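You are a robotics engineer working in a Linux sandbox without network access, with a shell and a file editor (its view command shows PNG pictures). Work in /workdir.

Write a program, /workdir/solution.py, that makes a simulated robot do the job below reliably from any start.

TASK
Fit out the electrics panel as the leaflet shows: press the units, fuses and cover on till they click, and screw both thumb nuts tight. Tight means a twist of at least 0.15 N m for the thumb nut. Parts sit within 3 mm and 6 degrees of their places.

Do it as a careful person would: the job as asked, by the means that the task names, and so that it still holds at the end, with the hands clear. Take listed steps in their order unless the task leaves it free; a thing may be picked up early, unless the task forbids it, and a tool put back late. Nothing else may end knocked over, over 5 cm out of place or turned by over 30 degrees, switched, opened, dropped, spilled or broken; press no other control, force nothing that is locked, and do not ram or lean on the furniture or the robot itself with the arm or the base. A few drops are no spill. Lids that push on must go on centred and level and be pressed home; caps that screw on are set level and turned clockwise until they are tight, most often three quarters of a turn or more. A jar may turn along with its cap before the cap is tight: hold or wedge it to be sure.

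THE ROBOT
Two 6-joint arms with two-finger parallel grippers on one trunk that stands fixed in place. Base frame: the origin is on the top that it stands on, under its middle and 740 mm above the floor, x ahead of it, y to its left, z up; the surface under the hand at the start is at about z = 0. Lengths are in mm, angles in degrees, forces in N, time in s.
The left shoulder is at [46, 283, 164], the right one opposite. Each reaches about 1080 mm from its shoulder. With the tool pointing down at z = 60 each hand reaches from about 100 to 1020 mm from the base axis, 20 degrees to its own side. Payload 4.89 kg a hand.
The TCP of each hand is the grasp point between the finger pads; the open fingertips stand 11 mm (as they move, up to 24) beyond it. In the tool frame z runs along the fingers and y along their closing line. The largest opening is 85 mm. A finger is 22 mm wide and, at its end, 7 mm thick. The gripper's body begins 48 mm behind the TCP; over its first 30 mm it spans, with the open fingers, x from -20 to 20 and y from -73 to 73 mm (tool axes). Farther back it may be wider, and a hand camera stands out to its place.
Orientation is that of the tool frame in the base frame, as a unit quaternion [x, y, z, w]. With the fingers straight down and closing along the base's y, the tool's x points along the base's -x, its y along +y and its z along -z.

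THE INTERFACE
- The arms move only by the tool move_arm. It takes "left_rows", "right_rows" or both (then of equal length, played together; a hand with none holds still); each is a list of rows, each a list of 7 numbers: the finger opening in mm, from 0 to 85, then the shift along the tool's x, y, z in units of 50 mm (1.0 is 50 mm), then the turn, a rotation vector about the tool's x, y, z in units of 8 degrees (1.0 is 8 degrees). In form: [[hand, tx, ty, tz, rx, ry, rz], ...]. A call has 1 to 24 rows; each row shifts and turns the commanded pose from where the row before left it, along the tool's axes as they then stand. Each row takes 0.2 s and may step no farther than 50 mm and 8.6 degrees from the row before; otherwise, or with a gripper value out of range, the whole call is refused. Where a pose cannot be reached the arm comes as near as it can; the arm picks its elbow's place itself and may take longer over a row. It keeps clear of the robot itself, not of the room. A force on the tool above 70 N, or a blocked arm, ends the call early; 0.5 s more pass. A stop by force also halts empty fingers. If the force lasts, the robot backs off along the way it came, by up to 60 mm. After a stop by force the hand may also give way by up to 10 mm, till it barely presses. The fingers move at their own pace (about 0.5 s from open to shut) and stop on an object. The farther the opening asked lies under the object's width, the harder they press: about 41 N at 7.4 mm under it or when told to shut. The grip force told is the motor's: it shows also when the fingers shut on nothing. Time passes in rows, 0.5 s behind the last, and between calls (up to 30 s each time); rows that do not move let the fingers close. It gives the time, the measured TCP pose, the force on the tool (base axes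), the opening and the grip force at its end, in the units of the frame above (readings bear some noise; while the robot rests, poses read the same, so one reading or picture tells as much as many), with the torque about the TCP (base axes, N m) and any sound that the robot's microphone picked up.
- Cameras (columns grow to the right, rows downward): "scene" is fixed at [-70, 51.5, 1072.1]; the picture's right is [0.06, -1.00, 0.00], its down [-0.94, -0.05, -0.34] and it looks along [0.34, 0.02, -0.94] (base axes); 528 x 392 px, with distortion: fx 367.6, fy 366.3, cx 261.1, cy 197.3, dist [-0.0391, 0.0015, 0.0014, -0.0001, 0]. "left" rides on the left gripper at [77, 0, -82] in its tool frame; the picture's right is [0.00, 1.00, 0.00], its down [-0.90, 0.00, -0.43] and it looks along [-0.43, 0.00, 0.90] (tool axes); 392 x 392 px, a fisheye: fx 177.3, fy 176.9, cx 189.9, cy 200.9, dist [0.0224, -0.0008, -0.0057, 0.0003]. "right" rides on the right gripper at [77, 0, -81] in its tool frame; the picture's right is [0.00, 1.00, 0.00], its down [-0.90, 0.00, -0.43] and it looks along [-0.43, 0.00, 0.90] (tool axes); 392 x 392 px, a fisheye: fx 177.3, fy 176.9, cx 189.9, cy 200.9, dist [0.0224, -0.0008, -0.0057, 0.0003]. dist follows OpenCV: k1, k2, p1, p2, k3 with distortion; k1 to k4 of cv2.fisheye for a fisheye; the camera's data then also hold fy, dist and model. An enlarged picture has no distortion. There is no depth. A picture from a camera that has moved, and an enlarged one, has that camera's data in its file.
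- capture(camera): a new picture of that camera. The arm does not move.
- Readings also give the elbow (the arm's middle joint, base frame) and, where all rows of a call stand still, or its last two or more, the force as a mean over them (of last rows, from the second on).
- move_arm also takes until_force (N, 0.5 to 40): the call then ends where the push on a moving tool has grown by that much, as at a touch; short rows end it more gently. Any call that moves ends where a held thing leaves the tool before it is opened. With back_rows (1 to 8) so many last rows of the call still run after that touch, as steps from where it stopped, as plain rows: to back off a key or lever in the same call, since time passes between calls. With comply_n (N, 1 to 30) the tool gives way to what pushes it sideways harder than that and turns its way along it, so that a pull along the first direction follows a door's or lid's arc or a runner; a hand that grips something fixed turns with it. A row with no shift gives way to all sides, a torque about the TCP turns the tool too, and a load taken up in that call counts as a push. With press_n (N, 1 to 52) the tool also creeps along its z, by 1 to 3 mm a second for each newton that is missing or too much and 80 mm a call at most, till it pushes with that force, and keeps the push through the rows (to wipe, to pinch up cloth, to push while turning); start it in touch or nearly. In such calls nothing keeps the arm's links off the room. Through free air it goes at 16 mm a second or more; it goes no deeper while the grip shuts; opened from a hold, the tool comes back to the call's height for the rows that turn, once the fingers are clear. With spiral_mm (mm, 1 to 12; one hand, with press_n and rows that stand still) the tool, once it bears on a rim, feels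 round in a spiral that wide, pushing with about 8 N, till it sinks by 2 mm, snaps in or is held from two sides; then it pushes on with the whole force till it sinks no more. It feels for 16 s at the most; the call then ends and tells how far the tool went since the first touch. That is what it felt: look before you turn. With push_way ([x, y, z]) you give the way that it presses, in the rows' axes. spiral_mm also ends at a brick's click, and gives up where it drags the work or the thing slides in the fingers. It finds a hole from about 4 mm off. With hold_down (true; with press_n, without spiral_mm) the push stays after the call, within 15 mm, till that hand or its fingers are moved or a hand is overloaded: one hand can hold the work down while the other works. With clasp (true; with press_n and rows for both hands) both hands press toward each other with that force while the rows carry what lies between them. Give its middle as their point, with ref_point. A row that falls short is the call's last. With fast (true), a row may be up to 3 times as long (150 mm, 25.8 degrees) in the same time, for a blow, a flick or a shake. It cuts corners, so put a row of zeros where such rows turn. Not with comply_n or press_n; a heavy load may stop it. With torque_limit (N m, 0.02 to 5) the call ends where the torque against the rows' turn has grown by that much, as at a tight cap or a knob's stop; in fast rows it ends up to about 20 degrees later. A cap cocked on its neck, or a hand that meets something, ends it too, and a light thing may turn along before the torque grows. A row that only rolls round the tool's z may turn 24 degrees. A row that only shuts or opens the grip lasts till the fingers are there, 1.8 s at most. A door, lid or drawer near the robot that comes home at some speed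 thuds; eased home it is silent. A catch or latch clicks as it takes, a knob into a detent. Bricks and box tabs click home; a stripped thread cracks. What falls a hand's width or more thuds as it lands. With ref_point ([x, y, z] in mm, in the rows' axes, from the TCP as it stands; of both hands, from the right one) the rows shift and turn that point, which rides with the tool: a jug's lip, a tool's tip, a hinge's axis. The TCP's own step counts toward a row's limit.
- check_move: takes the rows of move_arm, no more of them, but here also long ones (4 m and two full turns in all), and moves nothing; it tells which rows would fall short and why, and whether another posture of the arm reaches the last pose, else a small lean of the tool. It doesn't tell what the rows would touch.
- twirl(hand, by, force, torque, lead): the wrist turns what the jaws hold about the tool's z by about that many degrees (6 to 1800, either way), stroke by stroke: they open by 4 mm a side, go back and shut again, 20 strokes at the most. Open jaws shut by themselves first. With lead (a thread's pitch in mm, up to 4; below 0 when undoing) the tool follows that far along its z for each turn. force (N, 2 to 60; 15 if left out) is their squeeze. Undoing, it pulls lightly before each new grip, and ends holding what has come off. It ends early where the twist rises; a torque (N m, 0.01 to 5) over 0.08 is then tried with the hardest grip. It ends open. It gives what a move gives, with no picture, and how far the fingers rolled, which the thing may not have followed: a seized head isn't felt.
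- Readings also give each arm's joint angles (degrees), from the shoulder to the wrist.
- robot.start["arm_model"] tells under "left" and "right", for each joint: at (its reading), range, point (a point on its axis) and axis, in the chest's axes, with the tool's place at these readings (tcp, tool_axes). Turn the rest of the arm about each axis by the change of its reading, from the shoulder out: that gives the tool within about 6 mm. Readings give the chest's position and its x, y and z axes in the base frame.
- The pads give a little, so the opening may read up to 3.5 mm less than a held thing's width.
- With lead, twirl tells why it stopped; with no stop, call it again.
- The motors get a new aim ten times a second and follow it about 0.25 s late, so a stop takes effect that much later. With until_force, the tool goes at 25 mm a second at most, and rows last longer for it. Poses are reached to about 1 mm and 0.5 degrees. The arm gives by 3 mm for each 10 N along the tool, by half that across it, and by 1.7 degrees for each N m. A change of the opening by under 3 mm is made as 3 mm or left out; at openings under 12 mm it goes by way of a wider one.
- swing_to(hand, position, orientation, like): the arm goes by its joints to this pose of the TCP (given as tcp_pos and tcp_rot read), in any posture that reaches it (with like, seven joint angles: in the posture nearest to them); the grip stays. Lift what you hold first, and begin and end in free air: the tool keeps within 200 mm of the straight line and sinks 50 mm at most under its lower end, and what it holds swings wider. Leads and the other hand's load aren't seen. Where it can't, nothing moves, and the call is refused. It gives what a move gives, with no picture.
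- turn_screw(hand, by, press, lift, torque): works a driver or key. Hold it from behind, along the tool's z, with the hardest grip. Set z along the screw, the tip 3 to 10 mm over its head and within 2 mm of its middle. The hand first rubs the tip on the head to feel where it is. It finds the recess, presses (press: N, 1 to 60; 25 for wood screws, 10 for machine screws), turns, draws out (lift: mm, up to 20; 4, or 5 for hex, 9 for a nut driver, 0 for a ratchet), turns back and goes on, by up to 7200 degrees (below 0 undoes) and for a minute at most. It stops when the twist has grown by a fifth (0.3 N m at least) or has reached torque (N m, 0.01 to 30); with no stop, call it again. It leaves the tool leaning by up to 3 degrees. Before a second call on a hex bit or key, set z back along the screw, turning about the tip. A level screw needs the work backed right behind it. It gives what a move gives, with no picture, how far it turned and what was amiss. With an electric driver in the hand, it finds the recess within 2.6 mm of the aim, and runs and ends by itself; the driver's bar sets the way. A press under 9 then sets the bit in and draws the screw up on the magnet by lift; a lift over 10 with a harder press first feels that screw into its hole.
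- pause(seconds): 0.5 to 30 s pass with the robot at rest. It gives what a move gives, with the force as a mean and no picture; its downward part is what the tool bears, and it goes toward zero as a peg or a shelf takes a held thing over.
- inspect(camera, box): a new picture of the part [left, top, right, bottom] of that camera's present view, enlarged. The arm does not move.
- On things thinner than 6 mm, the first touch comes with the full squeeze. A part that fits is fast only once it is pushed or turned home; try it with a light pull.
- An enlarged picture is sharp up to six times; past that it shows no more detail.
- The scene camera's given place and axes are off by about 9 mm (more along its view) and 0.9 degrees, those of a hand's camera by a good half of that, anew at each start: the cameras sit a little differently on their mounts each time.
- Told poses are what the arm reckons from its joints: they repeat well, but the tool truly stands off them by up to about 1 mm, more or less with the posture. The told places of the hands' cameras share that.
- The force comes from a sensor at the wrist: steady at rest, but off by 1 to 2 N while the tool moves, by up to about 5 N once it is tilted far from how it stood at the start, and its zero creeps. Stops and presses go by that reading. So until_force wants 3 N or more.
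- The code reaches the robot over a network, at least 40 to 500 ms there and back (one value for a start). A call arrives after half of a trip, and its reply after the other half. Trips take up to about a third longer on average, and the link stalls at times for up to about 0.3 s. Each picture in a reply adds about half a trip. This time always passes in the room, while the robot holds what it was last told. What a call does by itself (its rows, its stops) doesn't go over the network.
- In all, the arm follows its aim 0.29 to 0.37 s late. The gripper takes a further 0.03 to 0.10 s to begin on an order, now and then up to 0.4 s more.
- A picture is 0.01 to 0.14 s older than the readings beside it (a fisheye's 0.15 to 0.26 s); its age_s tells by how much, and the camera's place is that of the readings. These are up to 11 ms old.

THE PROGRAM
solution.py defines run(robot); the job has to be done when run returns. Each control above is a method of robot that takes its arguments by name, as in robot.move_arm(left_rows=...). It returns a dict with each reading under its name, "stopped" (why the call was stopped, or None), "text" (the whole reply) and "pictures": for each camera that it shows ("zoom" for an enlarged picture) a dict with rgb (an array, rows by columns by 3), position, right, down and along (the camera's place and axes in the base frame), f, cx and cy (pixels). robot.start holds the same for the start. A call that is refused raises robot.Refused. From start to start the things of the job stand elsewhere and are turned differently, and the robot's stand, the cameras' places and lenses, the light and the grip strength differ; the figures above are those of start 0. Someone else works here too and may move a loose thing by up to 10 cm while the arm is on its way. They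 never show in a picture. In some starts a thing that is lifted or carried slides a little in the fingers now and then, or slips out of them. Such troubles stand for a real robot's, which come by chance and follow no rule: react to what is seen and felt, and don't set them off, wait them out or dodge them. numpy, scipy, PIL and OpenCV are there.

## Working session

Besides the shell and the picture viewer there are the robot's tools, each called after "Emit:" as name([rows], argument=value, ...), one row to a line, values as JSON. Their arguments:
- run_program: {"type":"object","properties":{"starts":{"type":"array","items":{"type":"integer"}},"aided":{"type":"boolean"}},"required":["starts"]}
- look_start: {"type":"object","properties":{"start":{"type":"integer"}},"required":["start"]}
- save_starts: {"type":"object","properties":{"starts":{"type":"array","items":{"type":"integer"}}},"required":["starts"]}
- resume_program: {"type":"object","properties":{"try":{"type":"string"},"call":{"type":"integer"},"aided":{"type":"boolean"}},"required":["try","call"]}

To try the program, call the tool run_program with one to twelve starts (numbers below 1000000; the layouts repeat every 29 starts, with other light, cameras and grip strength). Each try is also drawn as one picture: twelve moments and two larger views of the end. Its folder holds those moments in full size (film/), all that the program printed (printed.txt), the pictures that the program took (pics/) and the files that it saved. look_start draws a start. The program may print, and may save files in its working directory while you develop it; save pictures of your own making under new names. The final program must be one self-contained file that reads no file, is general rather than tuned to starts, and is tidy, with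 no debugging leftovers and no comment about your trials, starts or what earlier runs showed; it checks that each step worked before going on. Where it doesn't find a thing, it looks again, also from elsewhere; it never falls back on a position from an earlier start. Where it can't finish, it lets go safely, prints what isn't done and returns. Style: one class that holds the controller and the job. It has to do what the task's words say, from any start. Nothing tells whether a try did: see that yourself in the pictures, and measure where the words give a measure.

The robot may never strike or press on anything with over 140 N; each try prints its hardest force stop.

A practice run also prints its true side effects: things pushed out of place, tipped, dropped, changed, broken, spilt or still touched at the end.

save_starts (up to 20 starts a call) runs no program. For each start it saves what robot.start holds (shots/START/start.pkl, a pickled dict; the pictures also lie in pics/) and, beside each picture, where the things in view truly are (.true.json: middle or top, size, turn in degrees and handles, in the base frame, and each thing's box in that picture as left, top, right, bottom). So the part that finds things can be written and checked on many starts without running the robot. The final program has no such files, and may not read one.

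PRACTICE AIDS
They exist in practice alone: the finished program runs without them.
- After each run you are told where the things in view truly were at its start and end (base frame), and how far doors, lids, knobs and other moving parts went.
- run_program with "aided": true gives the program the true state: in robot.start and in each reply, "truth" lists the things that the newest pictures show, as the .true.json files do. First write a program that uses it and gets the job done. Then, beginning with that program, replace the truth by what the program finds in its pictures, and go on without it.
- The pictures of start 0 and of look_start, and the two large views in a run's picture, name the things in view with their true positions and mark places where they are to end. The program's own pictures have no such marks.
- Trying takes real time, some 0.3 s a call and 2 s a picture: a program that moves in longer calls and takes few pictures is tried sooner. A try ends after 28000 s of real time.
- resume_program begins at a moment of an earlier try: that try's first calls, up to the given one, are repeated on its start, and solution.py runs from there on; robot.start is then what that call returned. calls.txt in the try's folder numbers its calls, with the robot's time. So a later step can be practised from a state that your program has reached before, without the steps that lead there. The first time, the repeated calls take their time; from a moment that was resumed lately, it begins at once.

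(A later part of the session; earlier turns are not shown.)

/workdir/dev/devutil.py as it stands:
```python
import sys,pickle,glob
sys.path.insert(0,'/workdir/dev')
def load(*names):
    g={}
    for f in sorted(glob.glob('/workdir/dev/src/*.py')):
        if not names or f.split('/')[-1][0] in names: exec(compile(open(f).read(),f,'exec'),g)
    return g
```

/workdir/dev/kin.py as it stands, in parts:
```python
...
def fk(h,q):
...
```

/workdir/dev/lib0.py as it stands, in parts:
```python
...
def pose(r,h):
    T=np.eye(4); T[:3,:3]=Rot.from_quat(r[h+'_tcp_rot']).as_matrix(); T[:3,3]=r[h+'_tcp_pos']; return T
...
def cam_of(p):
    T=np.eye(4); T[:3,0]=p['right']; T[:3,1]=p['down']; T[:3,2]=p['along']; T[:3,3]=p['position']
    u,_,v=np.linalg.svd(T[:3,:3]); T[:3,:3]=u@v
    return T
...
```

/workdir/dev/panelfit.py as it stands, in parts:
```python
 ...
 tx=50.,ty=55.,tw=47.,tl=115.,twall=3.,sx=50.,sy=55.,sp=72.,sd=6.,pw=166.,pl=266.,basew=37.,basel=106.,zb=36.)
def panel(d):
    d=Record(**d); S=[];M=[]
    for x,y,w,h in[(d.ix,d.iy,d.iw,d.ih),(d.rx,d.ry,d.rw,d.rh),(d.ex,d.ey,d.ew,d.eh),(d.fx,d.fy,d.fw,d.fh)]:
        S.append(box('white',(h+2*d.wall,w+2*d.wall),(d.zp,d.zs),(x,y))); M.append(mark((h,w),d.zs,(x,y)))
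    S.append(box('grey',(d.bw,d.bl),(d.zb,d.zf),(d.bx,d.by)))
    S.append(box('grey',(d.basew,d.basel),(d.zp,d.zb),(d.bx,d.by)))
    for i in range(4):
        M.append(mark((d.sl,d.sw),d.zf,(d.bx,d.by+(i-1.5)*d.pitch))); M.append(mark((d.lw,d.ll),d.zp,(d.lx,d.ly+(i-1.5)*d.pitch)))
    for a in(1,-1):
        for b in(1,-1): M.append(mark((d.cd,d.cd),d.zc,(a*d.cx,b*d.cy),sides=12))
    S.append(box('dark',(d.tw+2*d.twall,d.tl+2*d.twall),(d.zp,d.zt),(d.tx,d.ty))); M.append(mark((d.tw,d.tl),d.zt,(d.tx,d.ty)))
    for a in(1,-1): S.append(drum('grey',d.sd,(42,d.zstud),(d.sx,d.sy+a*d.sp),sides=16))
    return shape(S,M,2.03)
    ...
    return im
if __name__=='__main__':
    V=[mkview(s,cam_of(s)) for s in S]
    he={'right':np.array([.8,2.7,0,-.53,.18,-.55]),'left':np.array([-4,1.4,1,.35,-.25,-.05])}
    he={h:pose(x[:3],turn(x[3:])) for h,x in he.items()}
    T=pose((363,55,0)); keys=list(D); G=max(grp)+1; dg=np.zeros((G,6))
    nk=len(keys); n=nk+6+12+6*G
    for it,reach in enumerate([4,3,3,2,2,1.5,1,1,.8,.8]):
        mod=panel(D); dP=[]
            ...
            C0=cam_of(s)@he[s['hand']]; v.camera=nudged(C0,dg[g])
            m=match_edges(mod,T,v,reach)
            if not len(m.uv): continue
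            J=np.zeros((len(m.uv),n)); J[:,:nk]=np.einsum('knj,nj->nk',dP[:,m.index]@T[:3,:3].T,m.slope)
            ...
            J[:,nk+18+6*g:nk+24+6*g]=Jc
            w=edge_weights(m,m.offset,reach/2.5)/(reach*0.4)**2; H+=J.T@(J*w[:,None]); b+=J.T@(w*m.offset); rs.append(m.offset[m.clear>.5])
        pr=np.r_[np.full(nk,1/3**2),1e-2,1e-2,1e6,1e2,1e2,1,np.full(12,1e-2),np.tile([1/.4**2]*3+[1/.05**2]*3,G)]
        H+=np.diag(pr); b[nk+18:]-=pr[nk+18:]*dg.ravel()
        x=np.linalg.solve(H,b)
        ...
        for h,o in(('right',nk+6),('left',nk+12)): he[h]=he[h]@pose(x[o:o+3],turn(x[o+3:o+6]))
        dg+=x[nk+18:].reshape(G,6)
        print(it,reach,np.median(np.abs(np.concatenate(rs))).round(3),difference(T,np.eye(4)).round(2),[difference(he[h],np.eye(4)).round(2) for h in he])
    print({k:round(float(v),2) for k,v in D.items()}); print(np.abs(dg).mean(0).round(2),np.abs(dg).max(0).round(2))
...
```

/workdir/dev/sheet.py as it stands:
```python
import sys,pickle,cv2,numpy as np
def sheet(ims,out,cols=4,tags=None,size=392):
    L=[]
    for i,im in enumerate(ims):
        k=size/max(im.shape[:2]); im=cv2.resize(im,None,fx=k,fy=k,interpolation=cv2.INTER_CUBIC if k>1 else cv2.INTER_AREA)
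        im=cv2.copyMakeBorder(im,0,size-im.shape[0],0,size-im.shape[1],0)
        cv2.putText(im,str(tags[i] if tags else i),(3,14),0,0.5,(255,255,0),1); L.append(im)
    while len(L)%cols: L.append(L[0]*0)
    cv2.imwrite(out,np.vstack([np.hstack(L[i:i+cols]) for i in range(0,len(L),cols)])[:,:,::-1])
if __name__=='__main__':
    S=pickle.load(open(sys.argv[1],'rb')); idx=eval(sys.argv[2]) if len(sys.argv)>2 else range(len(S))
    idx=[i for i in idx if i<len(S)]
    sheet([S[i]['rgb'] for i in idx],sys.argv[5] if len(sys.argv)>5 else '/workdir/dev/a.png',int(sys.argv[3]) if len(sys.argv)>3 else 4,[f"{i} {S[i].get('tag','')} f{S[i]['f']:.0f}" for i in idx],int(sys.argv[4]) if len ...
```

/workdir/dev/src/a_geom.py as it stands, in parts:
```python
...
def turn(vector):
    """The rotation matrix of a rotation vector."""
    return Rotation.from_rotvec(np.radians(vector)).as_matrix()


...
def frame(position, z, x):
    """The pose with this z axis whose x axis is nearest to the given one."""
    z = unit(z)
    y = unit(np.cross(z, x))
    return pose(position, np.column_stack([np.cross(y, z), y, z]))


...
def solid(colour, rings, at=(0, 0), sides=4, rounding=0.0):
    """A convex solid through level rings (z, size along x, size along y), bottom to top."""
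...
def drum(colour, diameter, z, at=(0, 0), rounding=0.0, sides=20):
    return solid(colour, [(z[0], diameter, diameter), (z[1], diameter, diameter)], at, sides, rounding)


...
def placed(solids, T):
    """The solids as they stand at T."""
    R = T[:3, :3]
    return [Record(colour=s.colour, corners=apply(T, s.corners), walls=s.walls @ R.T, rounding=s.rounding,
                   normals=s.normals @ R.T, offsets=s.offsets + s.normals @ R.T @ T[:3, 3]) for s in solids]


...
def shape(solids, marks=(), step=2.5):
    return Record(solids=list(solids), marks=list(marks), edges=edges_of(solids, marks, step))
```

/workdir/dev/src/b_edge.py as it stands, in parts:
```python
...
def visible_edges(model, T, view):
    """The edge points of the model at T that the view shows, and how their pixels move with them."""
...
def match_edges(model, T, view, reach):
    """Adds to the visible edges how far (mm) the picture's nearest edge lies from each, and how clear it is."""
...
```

View /workdir/dev/a.png

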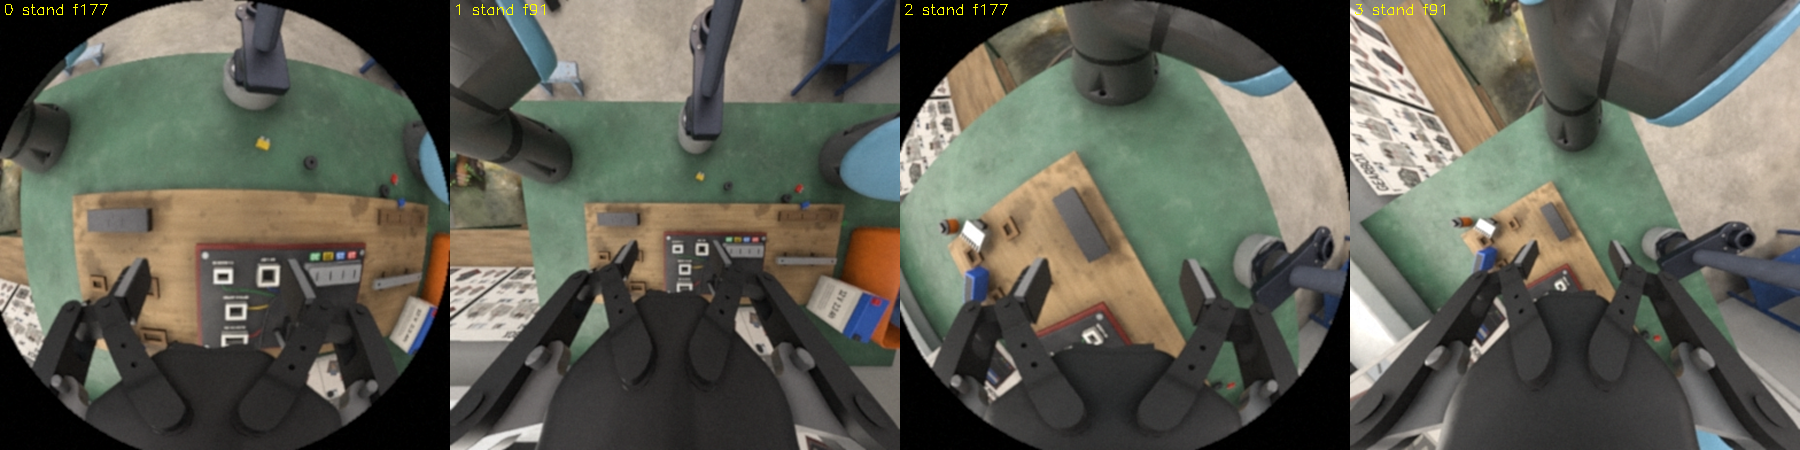

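View /workdir/dev/b.png

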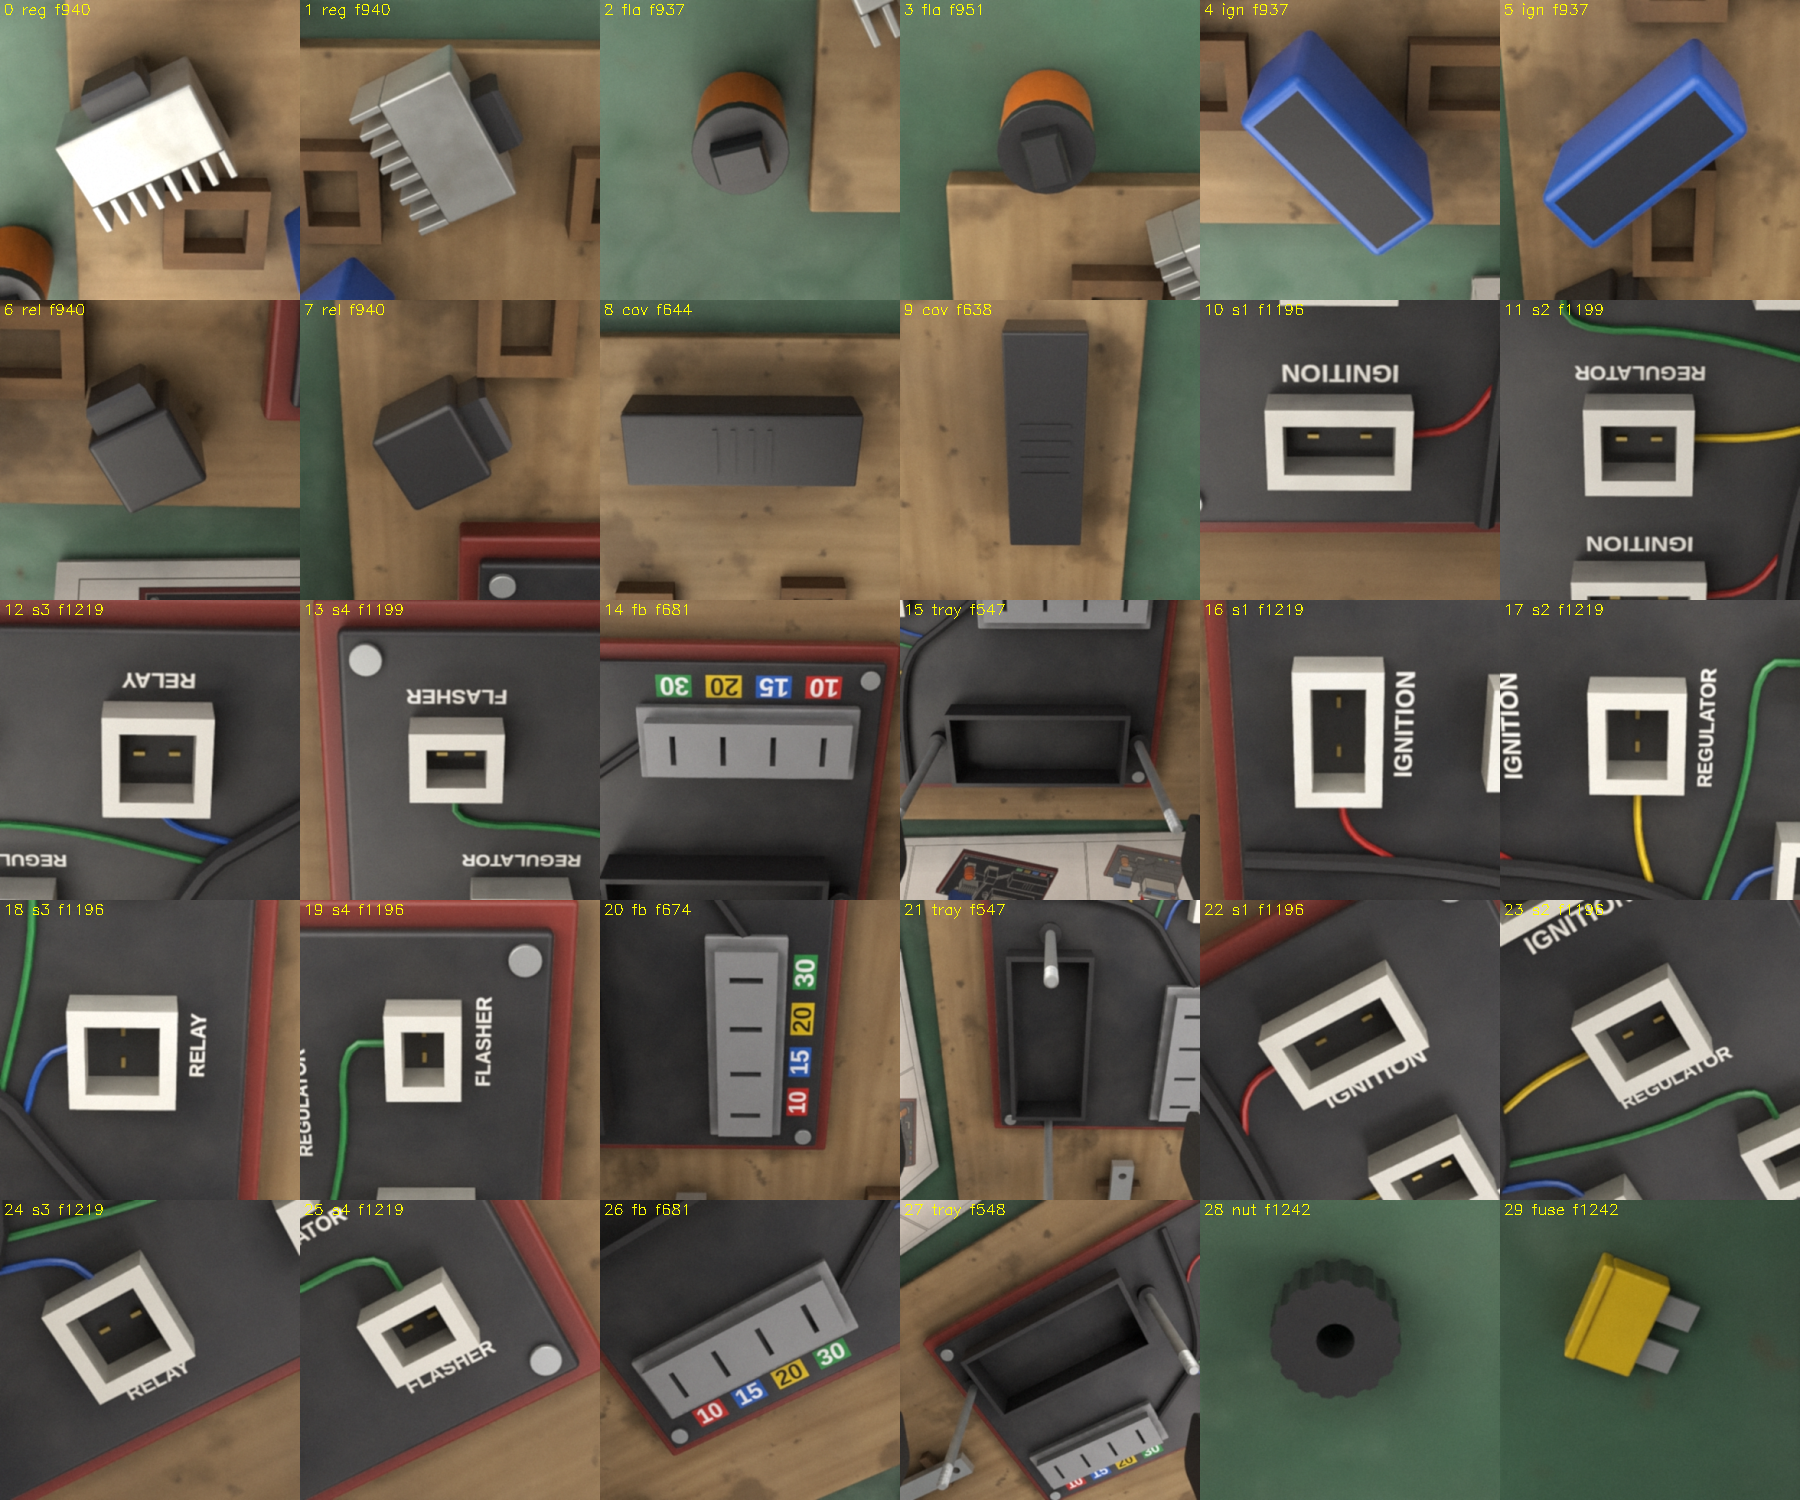

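```bash
cd /workdir/dev; python3 - <<'E'
import re
s=open('panelfit.py').read()
s=s[:s.index('D=dict(')]+'''D=dict(zp=32.,zs=44.,zf=46.,zt=54.,zc=33.2,zstud=140.,
 ix=58.,iy=-85.,iw=30.,ih=14.,rx=4.,ry=-85.,rw=20.,rh=16.,ex=-52.,ey=-40.,ew=20.,eh=20.,fx=-52.,fy=-105.,fw=16.,fh=11.,wall=5.,
 bx=-48.,by=72.,pitch=24.,sl=14.8,sw=2.2,bw=28.,bl=98.,lx=-76.,ly=72.,lw=11.4,ll=17.4,cx=80.,cy=130.,cd=9.5,
 tx=50.,ty=56.,tw=47.,tl=115.,twall=3.,sx=50.,sy=56.,sp=72.,sd=6.,basew=38.,basel=107.5,zb=36.)
FIX=['zp','zs','zf','zt','zstud']
'''+s[s.index('def panel(d)'):]
s=s.replace("he={'right':np.array([.8,2.7,0,-.53,.18,-.55]),'left':np.array([-4,1.4,1,.35,-.25,-.05])}","he={'right':np.array([1.1,3.7,-8,-.57,.13,-.43]),'left':np.array([-5.3,1.1,-6,.08,-.05,-.05])}")
s=s.replace("pr=np.r_[np.full(nk,1/3**2),","pr=np.r_[[1e6 if k in FIX else 1/3**2 for k in keys],")
s=s.replace("[4,3,3,2,2,1.5,1,1,.8,.8]","[3,3,2,2,2,1.5,1.5,1,1,1,.8,.8,.8]")
open('panelfit.py','w').write(s)
E
time OMP_NUM_THREADS=1 python3 panelfit.py
```

```text
0 3 0.878 [363.26  54.63  -0.    -0.05  -0.07   0.12] [array([ 1.19,  3.17, -9.02, -0.65,  0.13, -0.48]), array([-5.49,  1.56, -7.57,  0.18, -0.05, -0.12])]
1 3 0.465 [363.48  54.4   -0.    -0.08  -0.09   0.14] [array([ 1.26,  3.12, -9.79, -0.62,  0.13, -0.5 ]), array([-5.59,  1.59, -8.4 ,  0.21, -0.05, -0.11])]
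2 2 0.308 [363.56  54.27  -0.    -0.09  -0.1    0.1 ] [array([  1.31,   3.1 , -10.45,  -0.61,   0.12,  -0.48]), array([-5.62,  1.4 , -8.87,  0.19, -0.05, -0.08])]
3 2 0.219 [363.61  54.17  -0.    -0.08  -0.08   0.06] [array([  1.36,   3.17, -10.81,  -0.59,   0.1 ,  -0.46]), array([-5.64,  1.17, -8.9 ,  0.16, -0.06, -0.07])]
4 2 0.175 [363.65  54.07  -0.    -0.06  -0.05   0.05] [array([  1.34,   3.33, -11.09,  -0.55,   0.11,  -0.46]), array([-5.62,  0.94, -8.84,  0.13, -0.06, -0.09])]
5 1.5 0.141 [363.68  54.05  -0.    -0.05  -0.04   0.04] [array([  1.29,   3.38, -11.5 ,  -0.53,   0.11,  -0.45]), array([-5.56,  0.89, -9.09,  0.12, -0.07, -0.09])]
6 1.5 0.121 [363.68  54.06  -0.    -0.04  -0.04   0.04] [array([  1.27,   3.39, -11.64,  -0.53,   0.12,  -0.46]), array([-5.54,  0.92, -9.2 ,  0.13, -0.07, -0.1 ])]
7 1 0.112 [363.68  54.1   -0.    -0.03  -0.03   0.03] [array([  1.29,   3.4 , -12.01,  -0.53,   0.11,  -0.45]), array([-5.49,  0.92, -9.6 ,  0.12, -0.08, -0.09])]
8 1 0.107 [363.68  54.12  -0.    -0.03  -0.03   0.03] [array([  1.28,   3.42, -12.18,  -0.52,   0.12,  -0.45]), array([-5.47,  0.92, -9.79,  0.13, -0.08, -0.09])]
9 1 0.105 [363.68  54.13  -0.    -0.03  -0.03   0.03] [array([  1.28,   3.43, -12.27,  -0.52,   0.12,  -0.45]), array([-5.47,  0.9 , -9.89,  0.13, -0.08, -0.09])]
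10 0.8 0.103 [363.69  54.15  -0.    -0.03  -0.03   0.03] [array([  1.29,   3.44, -12.45,  -0.52,   0.11,  -0.45]), array([ -5.45,   0.88, -10.1 ,   0.12,  -0.08,  -0.09])]
11 0.8 0.101 [363.71  54.16  -0.    -0.03  -0.03   0.03] [array([  1.29,   3.44, -12.54,  -0.52,   0.11,  -0.45]), array([ -5.44,   0.87, -10.22,   0.13,  -0.08,  -0.09])]
12 0.8 0.1 [363.72  54.17  -0.    -0.03  -0.04   0.03] [array([  1.3 ,   3.45, -12.61,  -0.52,   0.11,  -0.45]), array([ -5.43,   0.85, -10.3 ,   0.13,  -0.08,  -0.09])]
{'zp': 32.0, 'zs': 44.0, 'zf': 46.0, 'zt': 54.0, 'zc': 33.53, 'zstud': 140.0, 'ix': 58.49, 'iy': -85.66, 'iw': 30.45, 'ih': 14.31, 'rx': 4.02, 'ry': -85.67, 'rw': 20.38, 'rh': 16.34, 'ex': -52.51, 'ey': -40.27, 'ew': 20.4, 'eh': 20.38, 'fx': -52.52, 'fy': -105.81, 'fw': 16.34, 'fh': 11.27, 'wall': 5.14, 'bx': -48.48, 'by': 72.69, 'pitch': 24.22, 'sl': 14.95, 'sw': 2.19, 'bw': 28.27, 'bl': 99.07, 'lx': -76.7, 'ly': 72.71, 'lw': 11.58, 'll': 17.64, 'cx': 80.74, 'cy': 131.17, 'cd': 9.68, 'tx': 50.43, 'ty': 57.25, 'tw': 48.09, 'tl': 118.88, 'twall': 3.29, 'sx': 50.34, 'sy': 57.15, 'sp': 73.36, 'sd': 6.3, 'basew': 38.41, 'basel': 108.84, 'zb': 37.46}
[0.62 0.32 0.27 0.06 0.04 0.02] [2.57 1.02 0.85 0.18 0.14 0.07]
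real	0m43.227s
user	0m42.599s
sys	0m0.525s
```

```bash
cd /workdir/dev; python3 - <<'E'
s=open('panelfit.py').read()
s=s.replace("tx=50.,ty=56.,tw=47.,tl=115.,twall=3.,sx=50.,sy=56.,sp=72.,","tx=50.,ty=56.5,tw=47.6,tl=117.,twall=3.,sx=50.,sy=56.5,sp=72.6,").replace("zb=36.","zb=37.5")
s=s.replace("FIX=['zp','zs','zf','zt','zstud']","FIX=['zp','zs','zf','zt','zstud']+(['cx','cy','fx','fy','by'] if len(sys.argv)>1 else [])")
s=s.replace("n=nk+6+12+6*G","n=nk+6+12+6*G+2; fs={'left':0.,'right':0.}")
s=s.replace("            m=match_edges(mod,T,v,reach)\n","            v.f=s['f']*(1+fs[s['hand']]/100); m=match_edges(mod,T,v,reach)\n")
s=s.replace("            w=edge_weights","            J[:,-1 if s['hand']=='left' else -2]=np.sum(m.normal*(m.uv-v.centre),1)/m.scale/100\n            w=edge_weights")
s=s.replace("*3,G)]","*3,G),FP,FP]").replace("b[nk+18:]-=pr[nk+18:]*dg.ravel()","b[nk+18:-2]-=pr[nk+18:-2]*dg.ravel()").replace("dg+=x[nk+18:].reshape(G,6)","dg+=x[nk+18:-2].reshape(G,6); fs['right']+=x[-2]; fs['left']+=x[-1]")
s=s.replace("for h in he])","for h in he],fs)").replace("if __name__","FP=float(sys.argv[2]) if len(sys.argv)>2 else 1.\nif __name__")
s=s.replace("[3,3,2,2,2,1.5,1.5,1,1,1,.8,.8,.8]","[3,2,2,1.5,1.5,1,1,1,1,1,1,1,1,1,.8,.8,.8]")
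open('panelfit.py','w').write(s)
E
(OMP_NUM_THREADS=1 python3 panelfit.py fix 1 | tail -4 > /tmp/a.txt &  OMP_NUM_THREADS=1 python3 panelfit.py fix 1e6 | tail -4 > /tmp/b.txt; wait); cat /tmp/a.txt /tmp/b.txt
```

```text
15 0.8 0.106 [363.48  54.04  -0.    -0.05  -0.02   0.04] [array([ 1.31,  3.54, -9.99, -0.5 ,  0.11, -0.45]), array([-5.54,  1.13, -7.23,  0.11, -0.09, -0.1 ])] {'left': np.float64(-0.16973064638388552), 'right': np.float64(-0.10409039610998237)}
16 0.8 0.106 [363.48  54.04  -0.    -0.05  -0.02   0.04] [array([ 1.31,  3.55, -9.98, -0.5 ,  0.11, -0.45]), array([-5.54,  1.12, -7.27,  0.11, -0.09, -0.1 ])] {'left': np.float64(-0.15851515499676028), 'right': np.float64(-0.10467925157380921)}
{'zp': 32.0, 'zs': 44.0, 'zf': 46.0, 'zt': 54.0, 'zc': 33.71, 'zstud': 140.0, 'ix': 58.06, 'iy': -85.02, 'iw': 30.19, 'ih': 14.19, 'rx': 4.04, 'ry': -85.03, 'rw': 20.2, 'rh': 16.2, 'ex': -52.01, 'ey': -40.02, 'ew': 20.22, 'eh': 20.21, 'fx': -52.0, 'fy': -105.0, 'fw': 16.19, 'fh': 11.17, 'wall': 5.09, 'bx': -48.01, 'by': 72.0, 'pitch': 24.02, 'sl': 14.82, 'sw': 2.17, 'bw': 28.05, 'bl': 98.23, 'lx': -76.01, 'ly': 72.05, 'lw': 11.51, 'll': 17.5, 'cx': 80.0, 'cy': 130.0, 'cd': 9.56, 'tx': 50.06, 'ty': 56.68, 'tw': 47.68, 'tl': 117.85, 'twall': 3.25, 'sx': 49.98, 'sy': 56.62, 'sp': 72.77, 'sd': 6.24, 'basew': 38.08, 'basel': 107.91, 'zb': 37.56}
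[0.54 0.32 0.23 0.06 0.04 0.02] [2.47 0.98 0.74 0.2  0.12 0.06]
15 0.8 0.107 [363.47  54.04  -0.    -0.05  -0.01   0.03] [array([  1.31,   3.51, -10.27,  -0.51,   0.11,  -0.45]), array([-5.54,  1.05, -7.73,  0.09, -0.09, -0.1 ])] {'left': np.float64(-0.00025905715344437416), 'right': np.float64(-6.520694961593782e-05)}
16 0.8 0.107 [363.47  54.04  -0.    -0.05  -0.01   0.03] [array([  1.31,   3.52, -10.27,  -0.51,   0.11,  -0.45]), array([-5.54,  1.04, -7.73,  0.09, -0.09, -0.1 ])] {'left': np.float64(-0.0002691103131587852), 'right': np.float64(-7.433897843720641e-05)}
{'zp': 32.0, 'zs': 44.0, 'zf': 46.0, 'zt': 54.0, 'zc': 33.69, 'zstud': 140.0, 'ix': 58.05, 'iy': -85.02, 'iw': 30.19, 'ih': 14.19, 'rx': 4.03, 'ry': -85.03, 'rw': 20.2, 'rh': 16.2, 'ex': -52.01, 'ey': -40.02, 'ew': 20.22, 'eh': 20.21, 'fx': -52.0, 'fy': -105.0, 'fw': 16.19, 'fh': 11.17, 'wall': 5.09, 'bx': -48.0, 'by': 72.0, 'pitch': 24.02, 'sl': 14.82, 'sw': 2.17, 'bw': 28.05, 'bl': 98.24, 'lx': -76.01, 'ly': 72.04, 'lw': 11.51, 'll': 17.5, 'cx': 80.0, 'cy': 130.0, 'cd': 9.56, 'tx': 50.06, 'ty': 56.69, 'tw': 47.69, 'tl': 117.87, 'twall': 3.25, 'sx': 49.98, 'sy': 56.62, 'sp': 72.77, 'sd': 6.24, 'basew': 38.07, 'basel': 107.9, 'zb': 37.57}
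[0.53 0.32 0.24 0.06 0.04 0.02] [2.46 0.97 0.8  0.19 0.13 0.06]
```

```bash
cd /workdir/dev; python3 sheet.py ../runs/008_start0/shots.pkl "range(58,72)" 5 392 a.png; python3 - <<'E'
import pickle,numpy as np
np.set_printoptions(suppress=True,precision=2,linewidth=200)
S=pickle.load(open('/workdir/runs/008_start0/shots.pkl','rb'))
for i in range(54,len(S)):
    s=S[i]; print(i,s['tag'],s['hand'],s.get('opening'),round(s['f']), None if s.get('other') is None else np.linalg.inv(s['other'])[:3]@np.r_[s['position'],1])
E
sed -n 1,60p ../runs/008_start0/solution.py
```

```text
54 cal left 85.2 572 [-37.6  630.79  63.72]
55 cal left 85.2 646 [162.9  377.54  22.54]
56 cal left 85.2 751 [162.9  377.54  22.54]
57 cal left 85.2 679 [162.9  377.54  22.64]
58 grip85 right 85.2 408 [  -4.22 -224.78 -255.04]
59 grip85 right 85.2 1065 [  -4.22 -224.78 -255.04]
60 grip85 right 85.2 404 [-223.97    0.61 -251.65]
61 grip85 right 85.2 1048 [-223.97    0.61 -251.65]
62 grip40 right 85.2 404 [-224.07    0.51 -251.75]
63 grip40 right 85.2 1048 [-224.07    0.51 -251.75]
64 grip0 right 85.2 401 [-223.97    0.51 -251.75]
65 grip0 right 85.2 1048 [-223.97    0.51 -251.75]
66 own0 left 0.0 683 [ -2.62  -0.26 254.11]
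67 own0 right 0.0 682 [-223.97    0.61 -251.65]
68 own20 left 20.0 683 [ -2.62  -0.26 254.11]
69 own20 right 20.0 682 [-223.97    0.61 -251.65]
70 own85 left 85.2 340 [ -2.62  -0.36 254.11]
71 own85 right 85.2 336 [-224.07    0.61 -251.75]
import numpy as np, pickle, sys, os, time
def run(robot):
    sys.path.insert(0,'/workdir/dev')
    from lib0 import C,mk,axes,shift,pose
    b=C(robot); t0=time.time()
    def show(tag,h='right'):
        r=b.r; print(tag,r[h+'_tcp_pos'],r[h+'_tcp_rot'],r[h+'_contact_force'],r[h+'_opening'],r['stopped'],r['clock'])
    def mv(rows,h='right',**k): b.r=robot.move_arm(**{h+'_rows':rows},**k)
    b.goj('left',mk([450,450,330],0))
    b.goj('right',mk([130,-150,80],0)); show('a')
    for i in range(3): b.settle(); show('pause')
    for i in range(4): mv([[85,0,0,0,0,0,0]]); show('zero')
    for i in range(6): mv([[85,0.01,0,0,0,0,0]]); show('x-0.5'); b.settle(); show('   ')
    for i in range(3): mv([[85,0,0.2,0,0,0,0]]); show('y+10'); b.settle(); show('   ')
    for g in (85,60,40,25,12,0):
        b.go('right',mk([130,-150,35],0),g); b.settle(); show('g%d'%g)
        mv([[g,0,0,0.04,0,0,0]]*15,until_force=4); show('touch'); print(b.r['text'][:200])
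        b.settle(); show('pause')
        if g==0:
            for i in range(3): mv([[g,0,0,0.02,0,0,0]]); show('push1')
            for i in range(2): mv([[g,0,0,0,0,0,0]]); show('zero')
            mv([[g,0,0,-0.1,0,0,0]]); show('back5')
    b.go('right',mk([130,-150,200],0),85)
    print('T',time.time()-t0)
    # stand
    for T in (mk([200,-100,150],180),mk([130,-150,130],90)):
        b.goj('right',T); b.settle(); b.cap('right','stand'); b.zoom('right',[20,0,70],110,'stand')
    b.goj('right',mk([350,-150,250],0))
    # calibration views
    for h,s in(('right',1),('left',-1)):
        for yaw,tilt,roll,d in[(0,0,0,300),(0,-25,0,260),(0,25,0,300),(90*s,0,0,300),(90*s,20,0,300),(90*s,0,20,300),(180*s*0.9,0,0,300),(180*s*0.9,-10,-20,300),(-60*s,0,0,300)]:
            b.goj(h,b.view(h,[350,40,35],d,yaw,tilt,roll)); b.settle()
            for P in ([345,-15,35],[330,125,35],[420,40,60]): b.zoom(h,P,80,'cal')
        b.goj(h,mk([450,-450*s,330],0))
    print('T',time.time()-t0)
    # gripper shape
    H=np.array([330,0,250.])
    for x in([1,0,0],[0,0,1]):
        b.goj('left',axes([0,-1,-0.0],x,H+[0,40,0]) if 0 else mk(H+[0,60,0],0 if x[0] else -90))
        T=axes([0,1,-0.3],[0,0.3,1],[0,0,0]); Cm=T@b.mount['right']; T[:3,3]=H+[0,60,50]-300*Cm[:3,2]-Cm[:3,3]
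        b.goj('right',T)
        for g in((85,40,0) if not x[0] else (85,)):
            b.grip('left',g); b.settle(); b.zoom('right',H+[0,60,70],130,'grip%d'%g); b.zoom('right',H+[0,60,10],60,'grip%d'%g)
    for g in (0,20,85):
        b.grip('left',g); b.grip('right',g); b.settle()
        for h in('left','right'): b.zoom(h,shift(pose(b.r,h),[0,0,5])[:3,3],30 if g<80 else 55,'own%d'%g)
    b.save()
    print('T',time.time()-t0)
```

View /workdir/dev/a.png

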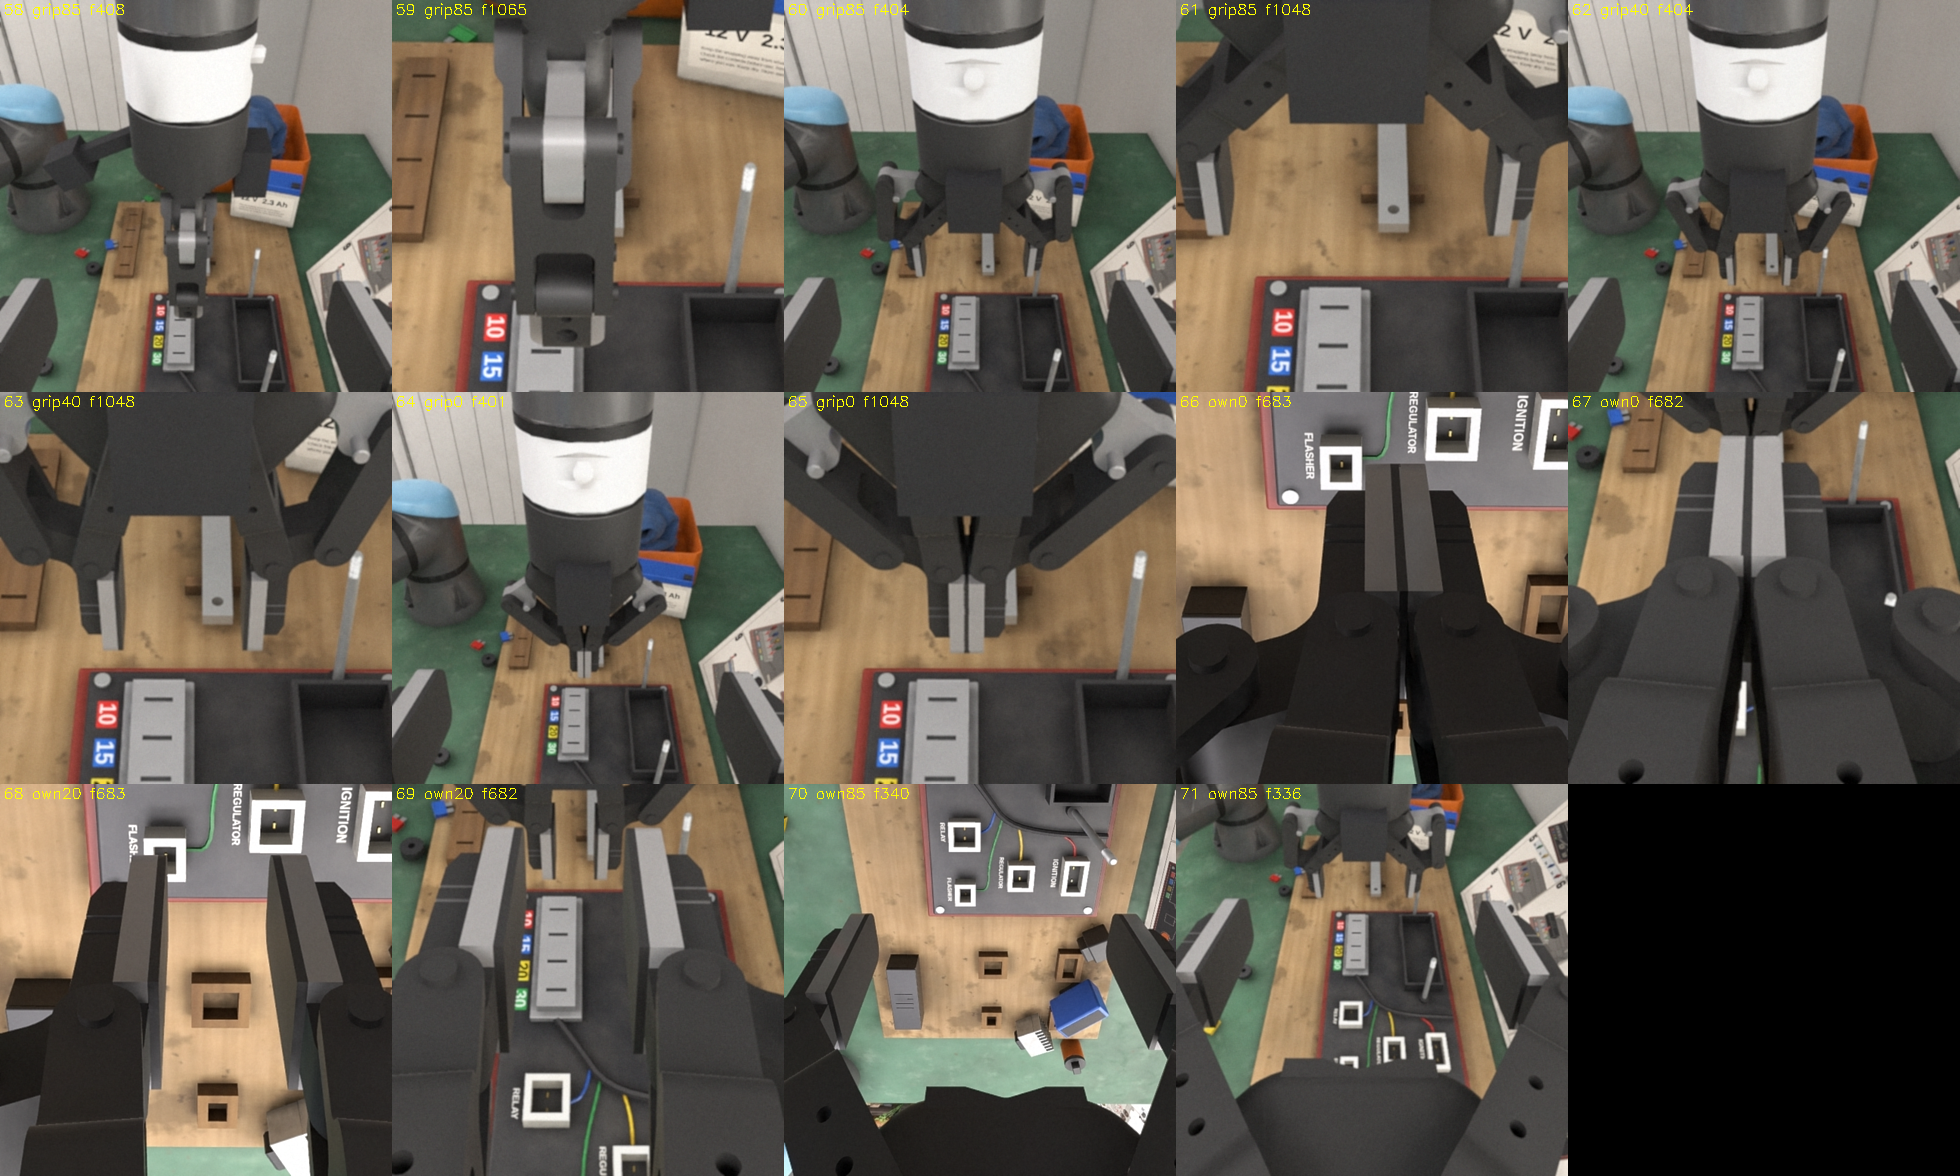

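```bash
cd /workdir/dev; cat > src/c_arm.py <<'E'


# ----------------------------------------------------------------------------
# The robot's build. The right arm is the mirror image of the left one.
# ----------------------------------------------------------------------------

HANDS = ("left", "right")
OTHER = {"left": "right", "right": "left"}
SIDE = {"left": 1.0, "right": -1.0}
ARM_BASE = np.array([60.0, 420.0, 163.9])
UPPER_ARM, FOREARM, WRIST_ASIDE, WRIST_AHEAD, HAND_LENGTH = 425.0, 392.0, 134.0, 100.0, 242.0
JOINT_RANGE = np.array([[-166, 166], [-90, 108], [14, 160], [-62, 269], [12, 166], [-171, 171]], float)
STAND = [drum("dark", 110, (0, 60)), box("dark", (150, 70), (60, 135), (20, 0)), box("dark", (190, 70), (135, 1100), (-60, 0))]


def arm_links(hand, joints):
    """For rows of joint angles: the tool's poses, and the arm's links as (start, end, radius, number of balls)."""
    q1, q2, q3, q4, q5, q6 = np.radians(np.atleast_2d(joints)).T[..., None]
    s = SIDE[hand]
    base = ARM_BASE * [1, s, 1] + 0 * q1
    out, aside = np.cos(q1) * X - s * np.sin(q1) * Y, -np.sin(q1) * X - s * np.cos(q1) * Y
    elbow = base + UPPER_ARM * (np.sin(q2) * out + np.cos(q2) * Z)
    wrist1 = elbow + FOREARM * (np.sin(q2 + q3) * out + np.cos(q2 + q3) * Z)
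    pitch = q2 + q3 - q4
    ahead, up = np.cos(pitch) * out - np.sin(pitch) * Z, np.sin(pitch) * out + np.cos(pitch) * Z
    wrist2 = wrist1 + WRIST_ASIDE * aside
    wrist3 = wrist2 + WRIST_AHEAD * ahead
    z = np.cos(q5) * aside - np.sin(q5) * up
    x = s * np.sin(q6) * np.cross(z, ahead) - np.cos(q6) * ahead
    tools = np.tile(np.eye(4), (len(z), 1, 1))
    tools[:, :3] = np.stack([x, np.cross(z, x), z, wrist3 + HAND_LENGTH * z], -1)
    links = [(base - 150 * Z, base + 15 * Z, 68, 4), (base + 70 * aside, base + 150 * aside, 66, 3),
             (base + 138 * aside, elbow + 138 * aside, 52, 9), (elbow, elbow + 150 * aside, 66, 4),
             (elbow, wrist1, 47, 9), (wrist1 - 15 * aside, wrist1 + 70 * aside, 46, 3),
             (wrist2 - 20 * ahead, wrist2 + 50 * ahead, 46, 3), (wrist3 - 20 * z, wrist3 + 100 * z, 46, 4)]
    return tools, links


def solve_arm(hand, T):
    """All joint angles within their ranges that put the tool at T."""
    mirror = np.array([1, SIDE[hand], 1])
    x, z = T[:3, 0] * mirror, T[:3, 2] * mirror
    wrist3 = T[:3, 3] * mirror - HAND_LENGTH * z - ARM_BASE
    radius = np.hypot(*wrist3[:2])
    if radius < WRIST_ASIDE + 25:
        return []
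    bearing = np.arctan2(wrist3[1], wrist3[0]) + np.arcsin(WRIST_ASIDE / radius)
    out, aside = np.array([np.cos(bearing), np.sin(bearing), 0]), np.array([np.sin(bearing), -np.cos(bearing), 0])
    q5 = np.arccos(np.clip(z @ aside, -0.9999, 0.9999))
    up = (np.cos(q5) * aside - z) / np.sin(q5)
    pitch = np.arctan2(up @ out, up[2])
    ahead = np.cos(pitch) * out - np.sin(pitch) * Z
    wrist1 = wrist3 - WRIST_AHEAD * ahead
    u, v = wrist1 @ out, wrist1[2]
    bend = (u * u + v * v - UPPER_ARM ** 2 - FOREARM ** 2) / (2 * UPPER_ARM * FOREARM)
    if abs(bend) > 1:
        return []
    q3 = np.arccos(bend)
    q2 = np.arctan2(u, v) - np.arctan2(FOREARM * np.sin(q3), UPPER_ARM + FOREARM * bend)
    q6 = np.arctan2(x @ np.cross(z, ahead), -x @ ahead)
    middle = JOINT_RANGE.mean(1)
    q = (np.degrees([-bearing, q2, q3, q2 + q3 - pitch, q5, q6]) - middle + 180) % 360 - 180 + middle
    return [q] if np.all((q >= JOINT_RANGE[:, 0]) & (q <= JOINT_RANGE[:, 1])) else []


def tip_reach(opening):
    """How far the fingertips stand beyond the TCP; they move on an arc."""
    return np.sqrt(57.15 ** 2 - (opening / 2 - 4.93) ** 2) - 32.75


def beam(start, end, width, thickness):
    """A link of the gripper between two points (y, z) of the tool frame."""
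    a, b = np.r_[0, start], np.r_[0, end]
    return placed([box("dark", (width, thickness), (-thickness / 2, np.linalg.norm(b - a) + thickness / 2))],
                  frame(a, b - a, X))[0]


def gripper(opening):
    """The solids of a hand in its tool frame, the two pads first."""
    inner, tip = opening / 2, tip_reach(opening)
    pivot = np.array([inner + 7.5, tip - 44.5])
    swing = np.radians(46) * (1 - opening / 85)
    knuckle = np.array([30.6 + 32 * np.cos(swing - 0.13), -84 + 32 * np.sin(swing - 0.13)])
    pads, rest = [], []
    for s in (1, -1):
        pads.append(box("pad", (22, 7.4), (tip - 37.5, tip), (0, s * (inner + 3.7))))
        rest += [box("dark", (16, 8), (tip - 40, tip - 5), (0, s * (inner + 10.5))),
                 beam(pivot * [s, 1], (pivot + [18, -6.5]) * [s, 1], 28, 12),
                 beam((13.2 * s, -78), pivot * [s, 1], 39, 12),
                 beam((pivot + [18, -6.5]) * [s, 1], knuckle * [s, 1], 28, 13)]
    rest += [solid("dark", [(-100, 75, 85), (-63, 36, 62)]), drum("dark", 84, (-200, -100), sides=12),
             box("dark", (24, 36), (-125, -72), (-48, 0)), box("dark", (70, 30), (-125, -84), (70, 0))]
    return pads + rest


def hand_balls(opening):
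    """Balls (x, y, z, radius) that wrap a hand."""
    inner, tip = opening / 2, tip_reach(opening)
    fingers = [(0, s * y, z, r) for s in (1, -1)
               for y, z, r in [(inner + 6, tip - 10, 16), (inner + 15, tip - 40, 24), (inner / 2 + 30, -70, 28)]]
    return np.array(fingers + [(0, 0, -100, 48), (-45, 0, -98, 34), (82, 0, -98, 30), (50, 0, -115, 25)])


def arm_balls(hand, joints, extra):
    """For rows of joint angles: the middles and the radii of balls that wrap the arm and the extra ones on its tool."""
    tools, links = arm_links(hand, joints)
    middles = [np.linspace(start, end, count, axis=1) for start, end, _, count in links]
    middles.append(extra[:, :3] @ tools[:, :3, :3].transpose(0, 2, 1) + tools[:, None, :3, 3])
    return np.concatenate(middles, 1), np.concatenate([np.full(count, r) for *_, r, count in links] + [extra[:, 3]])
E
cat > devutil.py <<'E'
import sys,pickle,glob,os,time,json
os.environ.setdefault('OMP_NUM_THREADS','1')
sys.path.insert(0,'/workdir/dev')
def source(names=()):
    return ''.join(open(f).read() for f in sorted(glob.glob('/workdir/dev/src/*.py')) if not names or f.split('/')[-1][0] in names)
def load(*names):
    import linecache
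    s=source(names); g={'__name__':'sol'}; fn='<sol%s>'%''.join(names)
    linecache.cache[fn]=(len(s),None,s.splitlines(True),fn)
    exec(compile(s,fn,'exec'),g); g.pop('__name__')
    return g
E
cat > t_grip.py <<'E'
from devutil import *
globals().update(load('a','b','c'))
from lib0 import cam_of
from sheet import sheet
import kin
S=pickle.load(open('/workdir/runs/008_start0/shots.pkl','rb'))
he={'right':np.array([1.31,3.52,-10.27,-.51,.11,-.45]),'left':np.array([-5.54,1.04,-7.73,.09,-.09,-.1])}
ims=[]
for i,o,own in[(58,85,0),(59,85,0),(60,85,0),(61,85,0),(63,40,0),(65,0,0),(67,0,1),(69,20,1),(71,85,1)]:
    s=S[i]; x=he[s['hand']]; v=Record(rgb=s['rgb'],f=s['f'],centre=np.array([s['cx'],s['cy']]),camera=cam_of(s)@pose(x[:3],turn(x[3:])),screens=[])
    im=cv2.resize((255*(s['rgb']/255.)**.6).astype(np.uint8),None,fx=2,fy=2,interpolation=cv2.INTER_CUBIC)
    m=visible_edges(shape(gripper(o),step=1),s['tcp'] if own else s['other'],v)
    for p in m.uv: cv2.circle(im,tuple(np.round(((p+.5)*2-.5)*16).astype(int)),12,(255,0,255),-1,cv2.LINE_AA,4)
    ims.append(im)
sheet(ims,'a.png',3,size=640)
rng=np.random.default_rng(0)
for h in HANDS:
    for k in range(5):
        q=np.array([20,20,90,90,80,20])+rng.normal(0,25,6); T=arm_links(h,q)[0][0]
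        print(np.abs(T-kin.fk(h,q)).max().round(6),[np.abs(a-q).max().round(6) for a in solve_arm(h,T)])
E
python3 t_grip.py
```

```text
0.0 [np.float64(0.0)]
0.0 [np.float64(0.0)]
0.0 [np.float64(0.0)]
0.0 [np.float64(0.0)]
0.0 [np.float64(0.0)]
0.0 [np.float64(0.0)]
0.0 [np.float64(0.0)]
0.0 [np.float64(0.0)]
0.0 [np.float64(0.0)]
0.0 [np.float64(0.0)]
```

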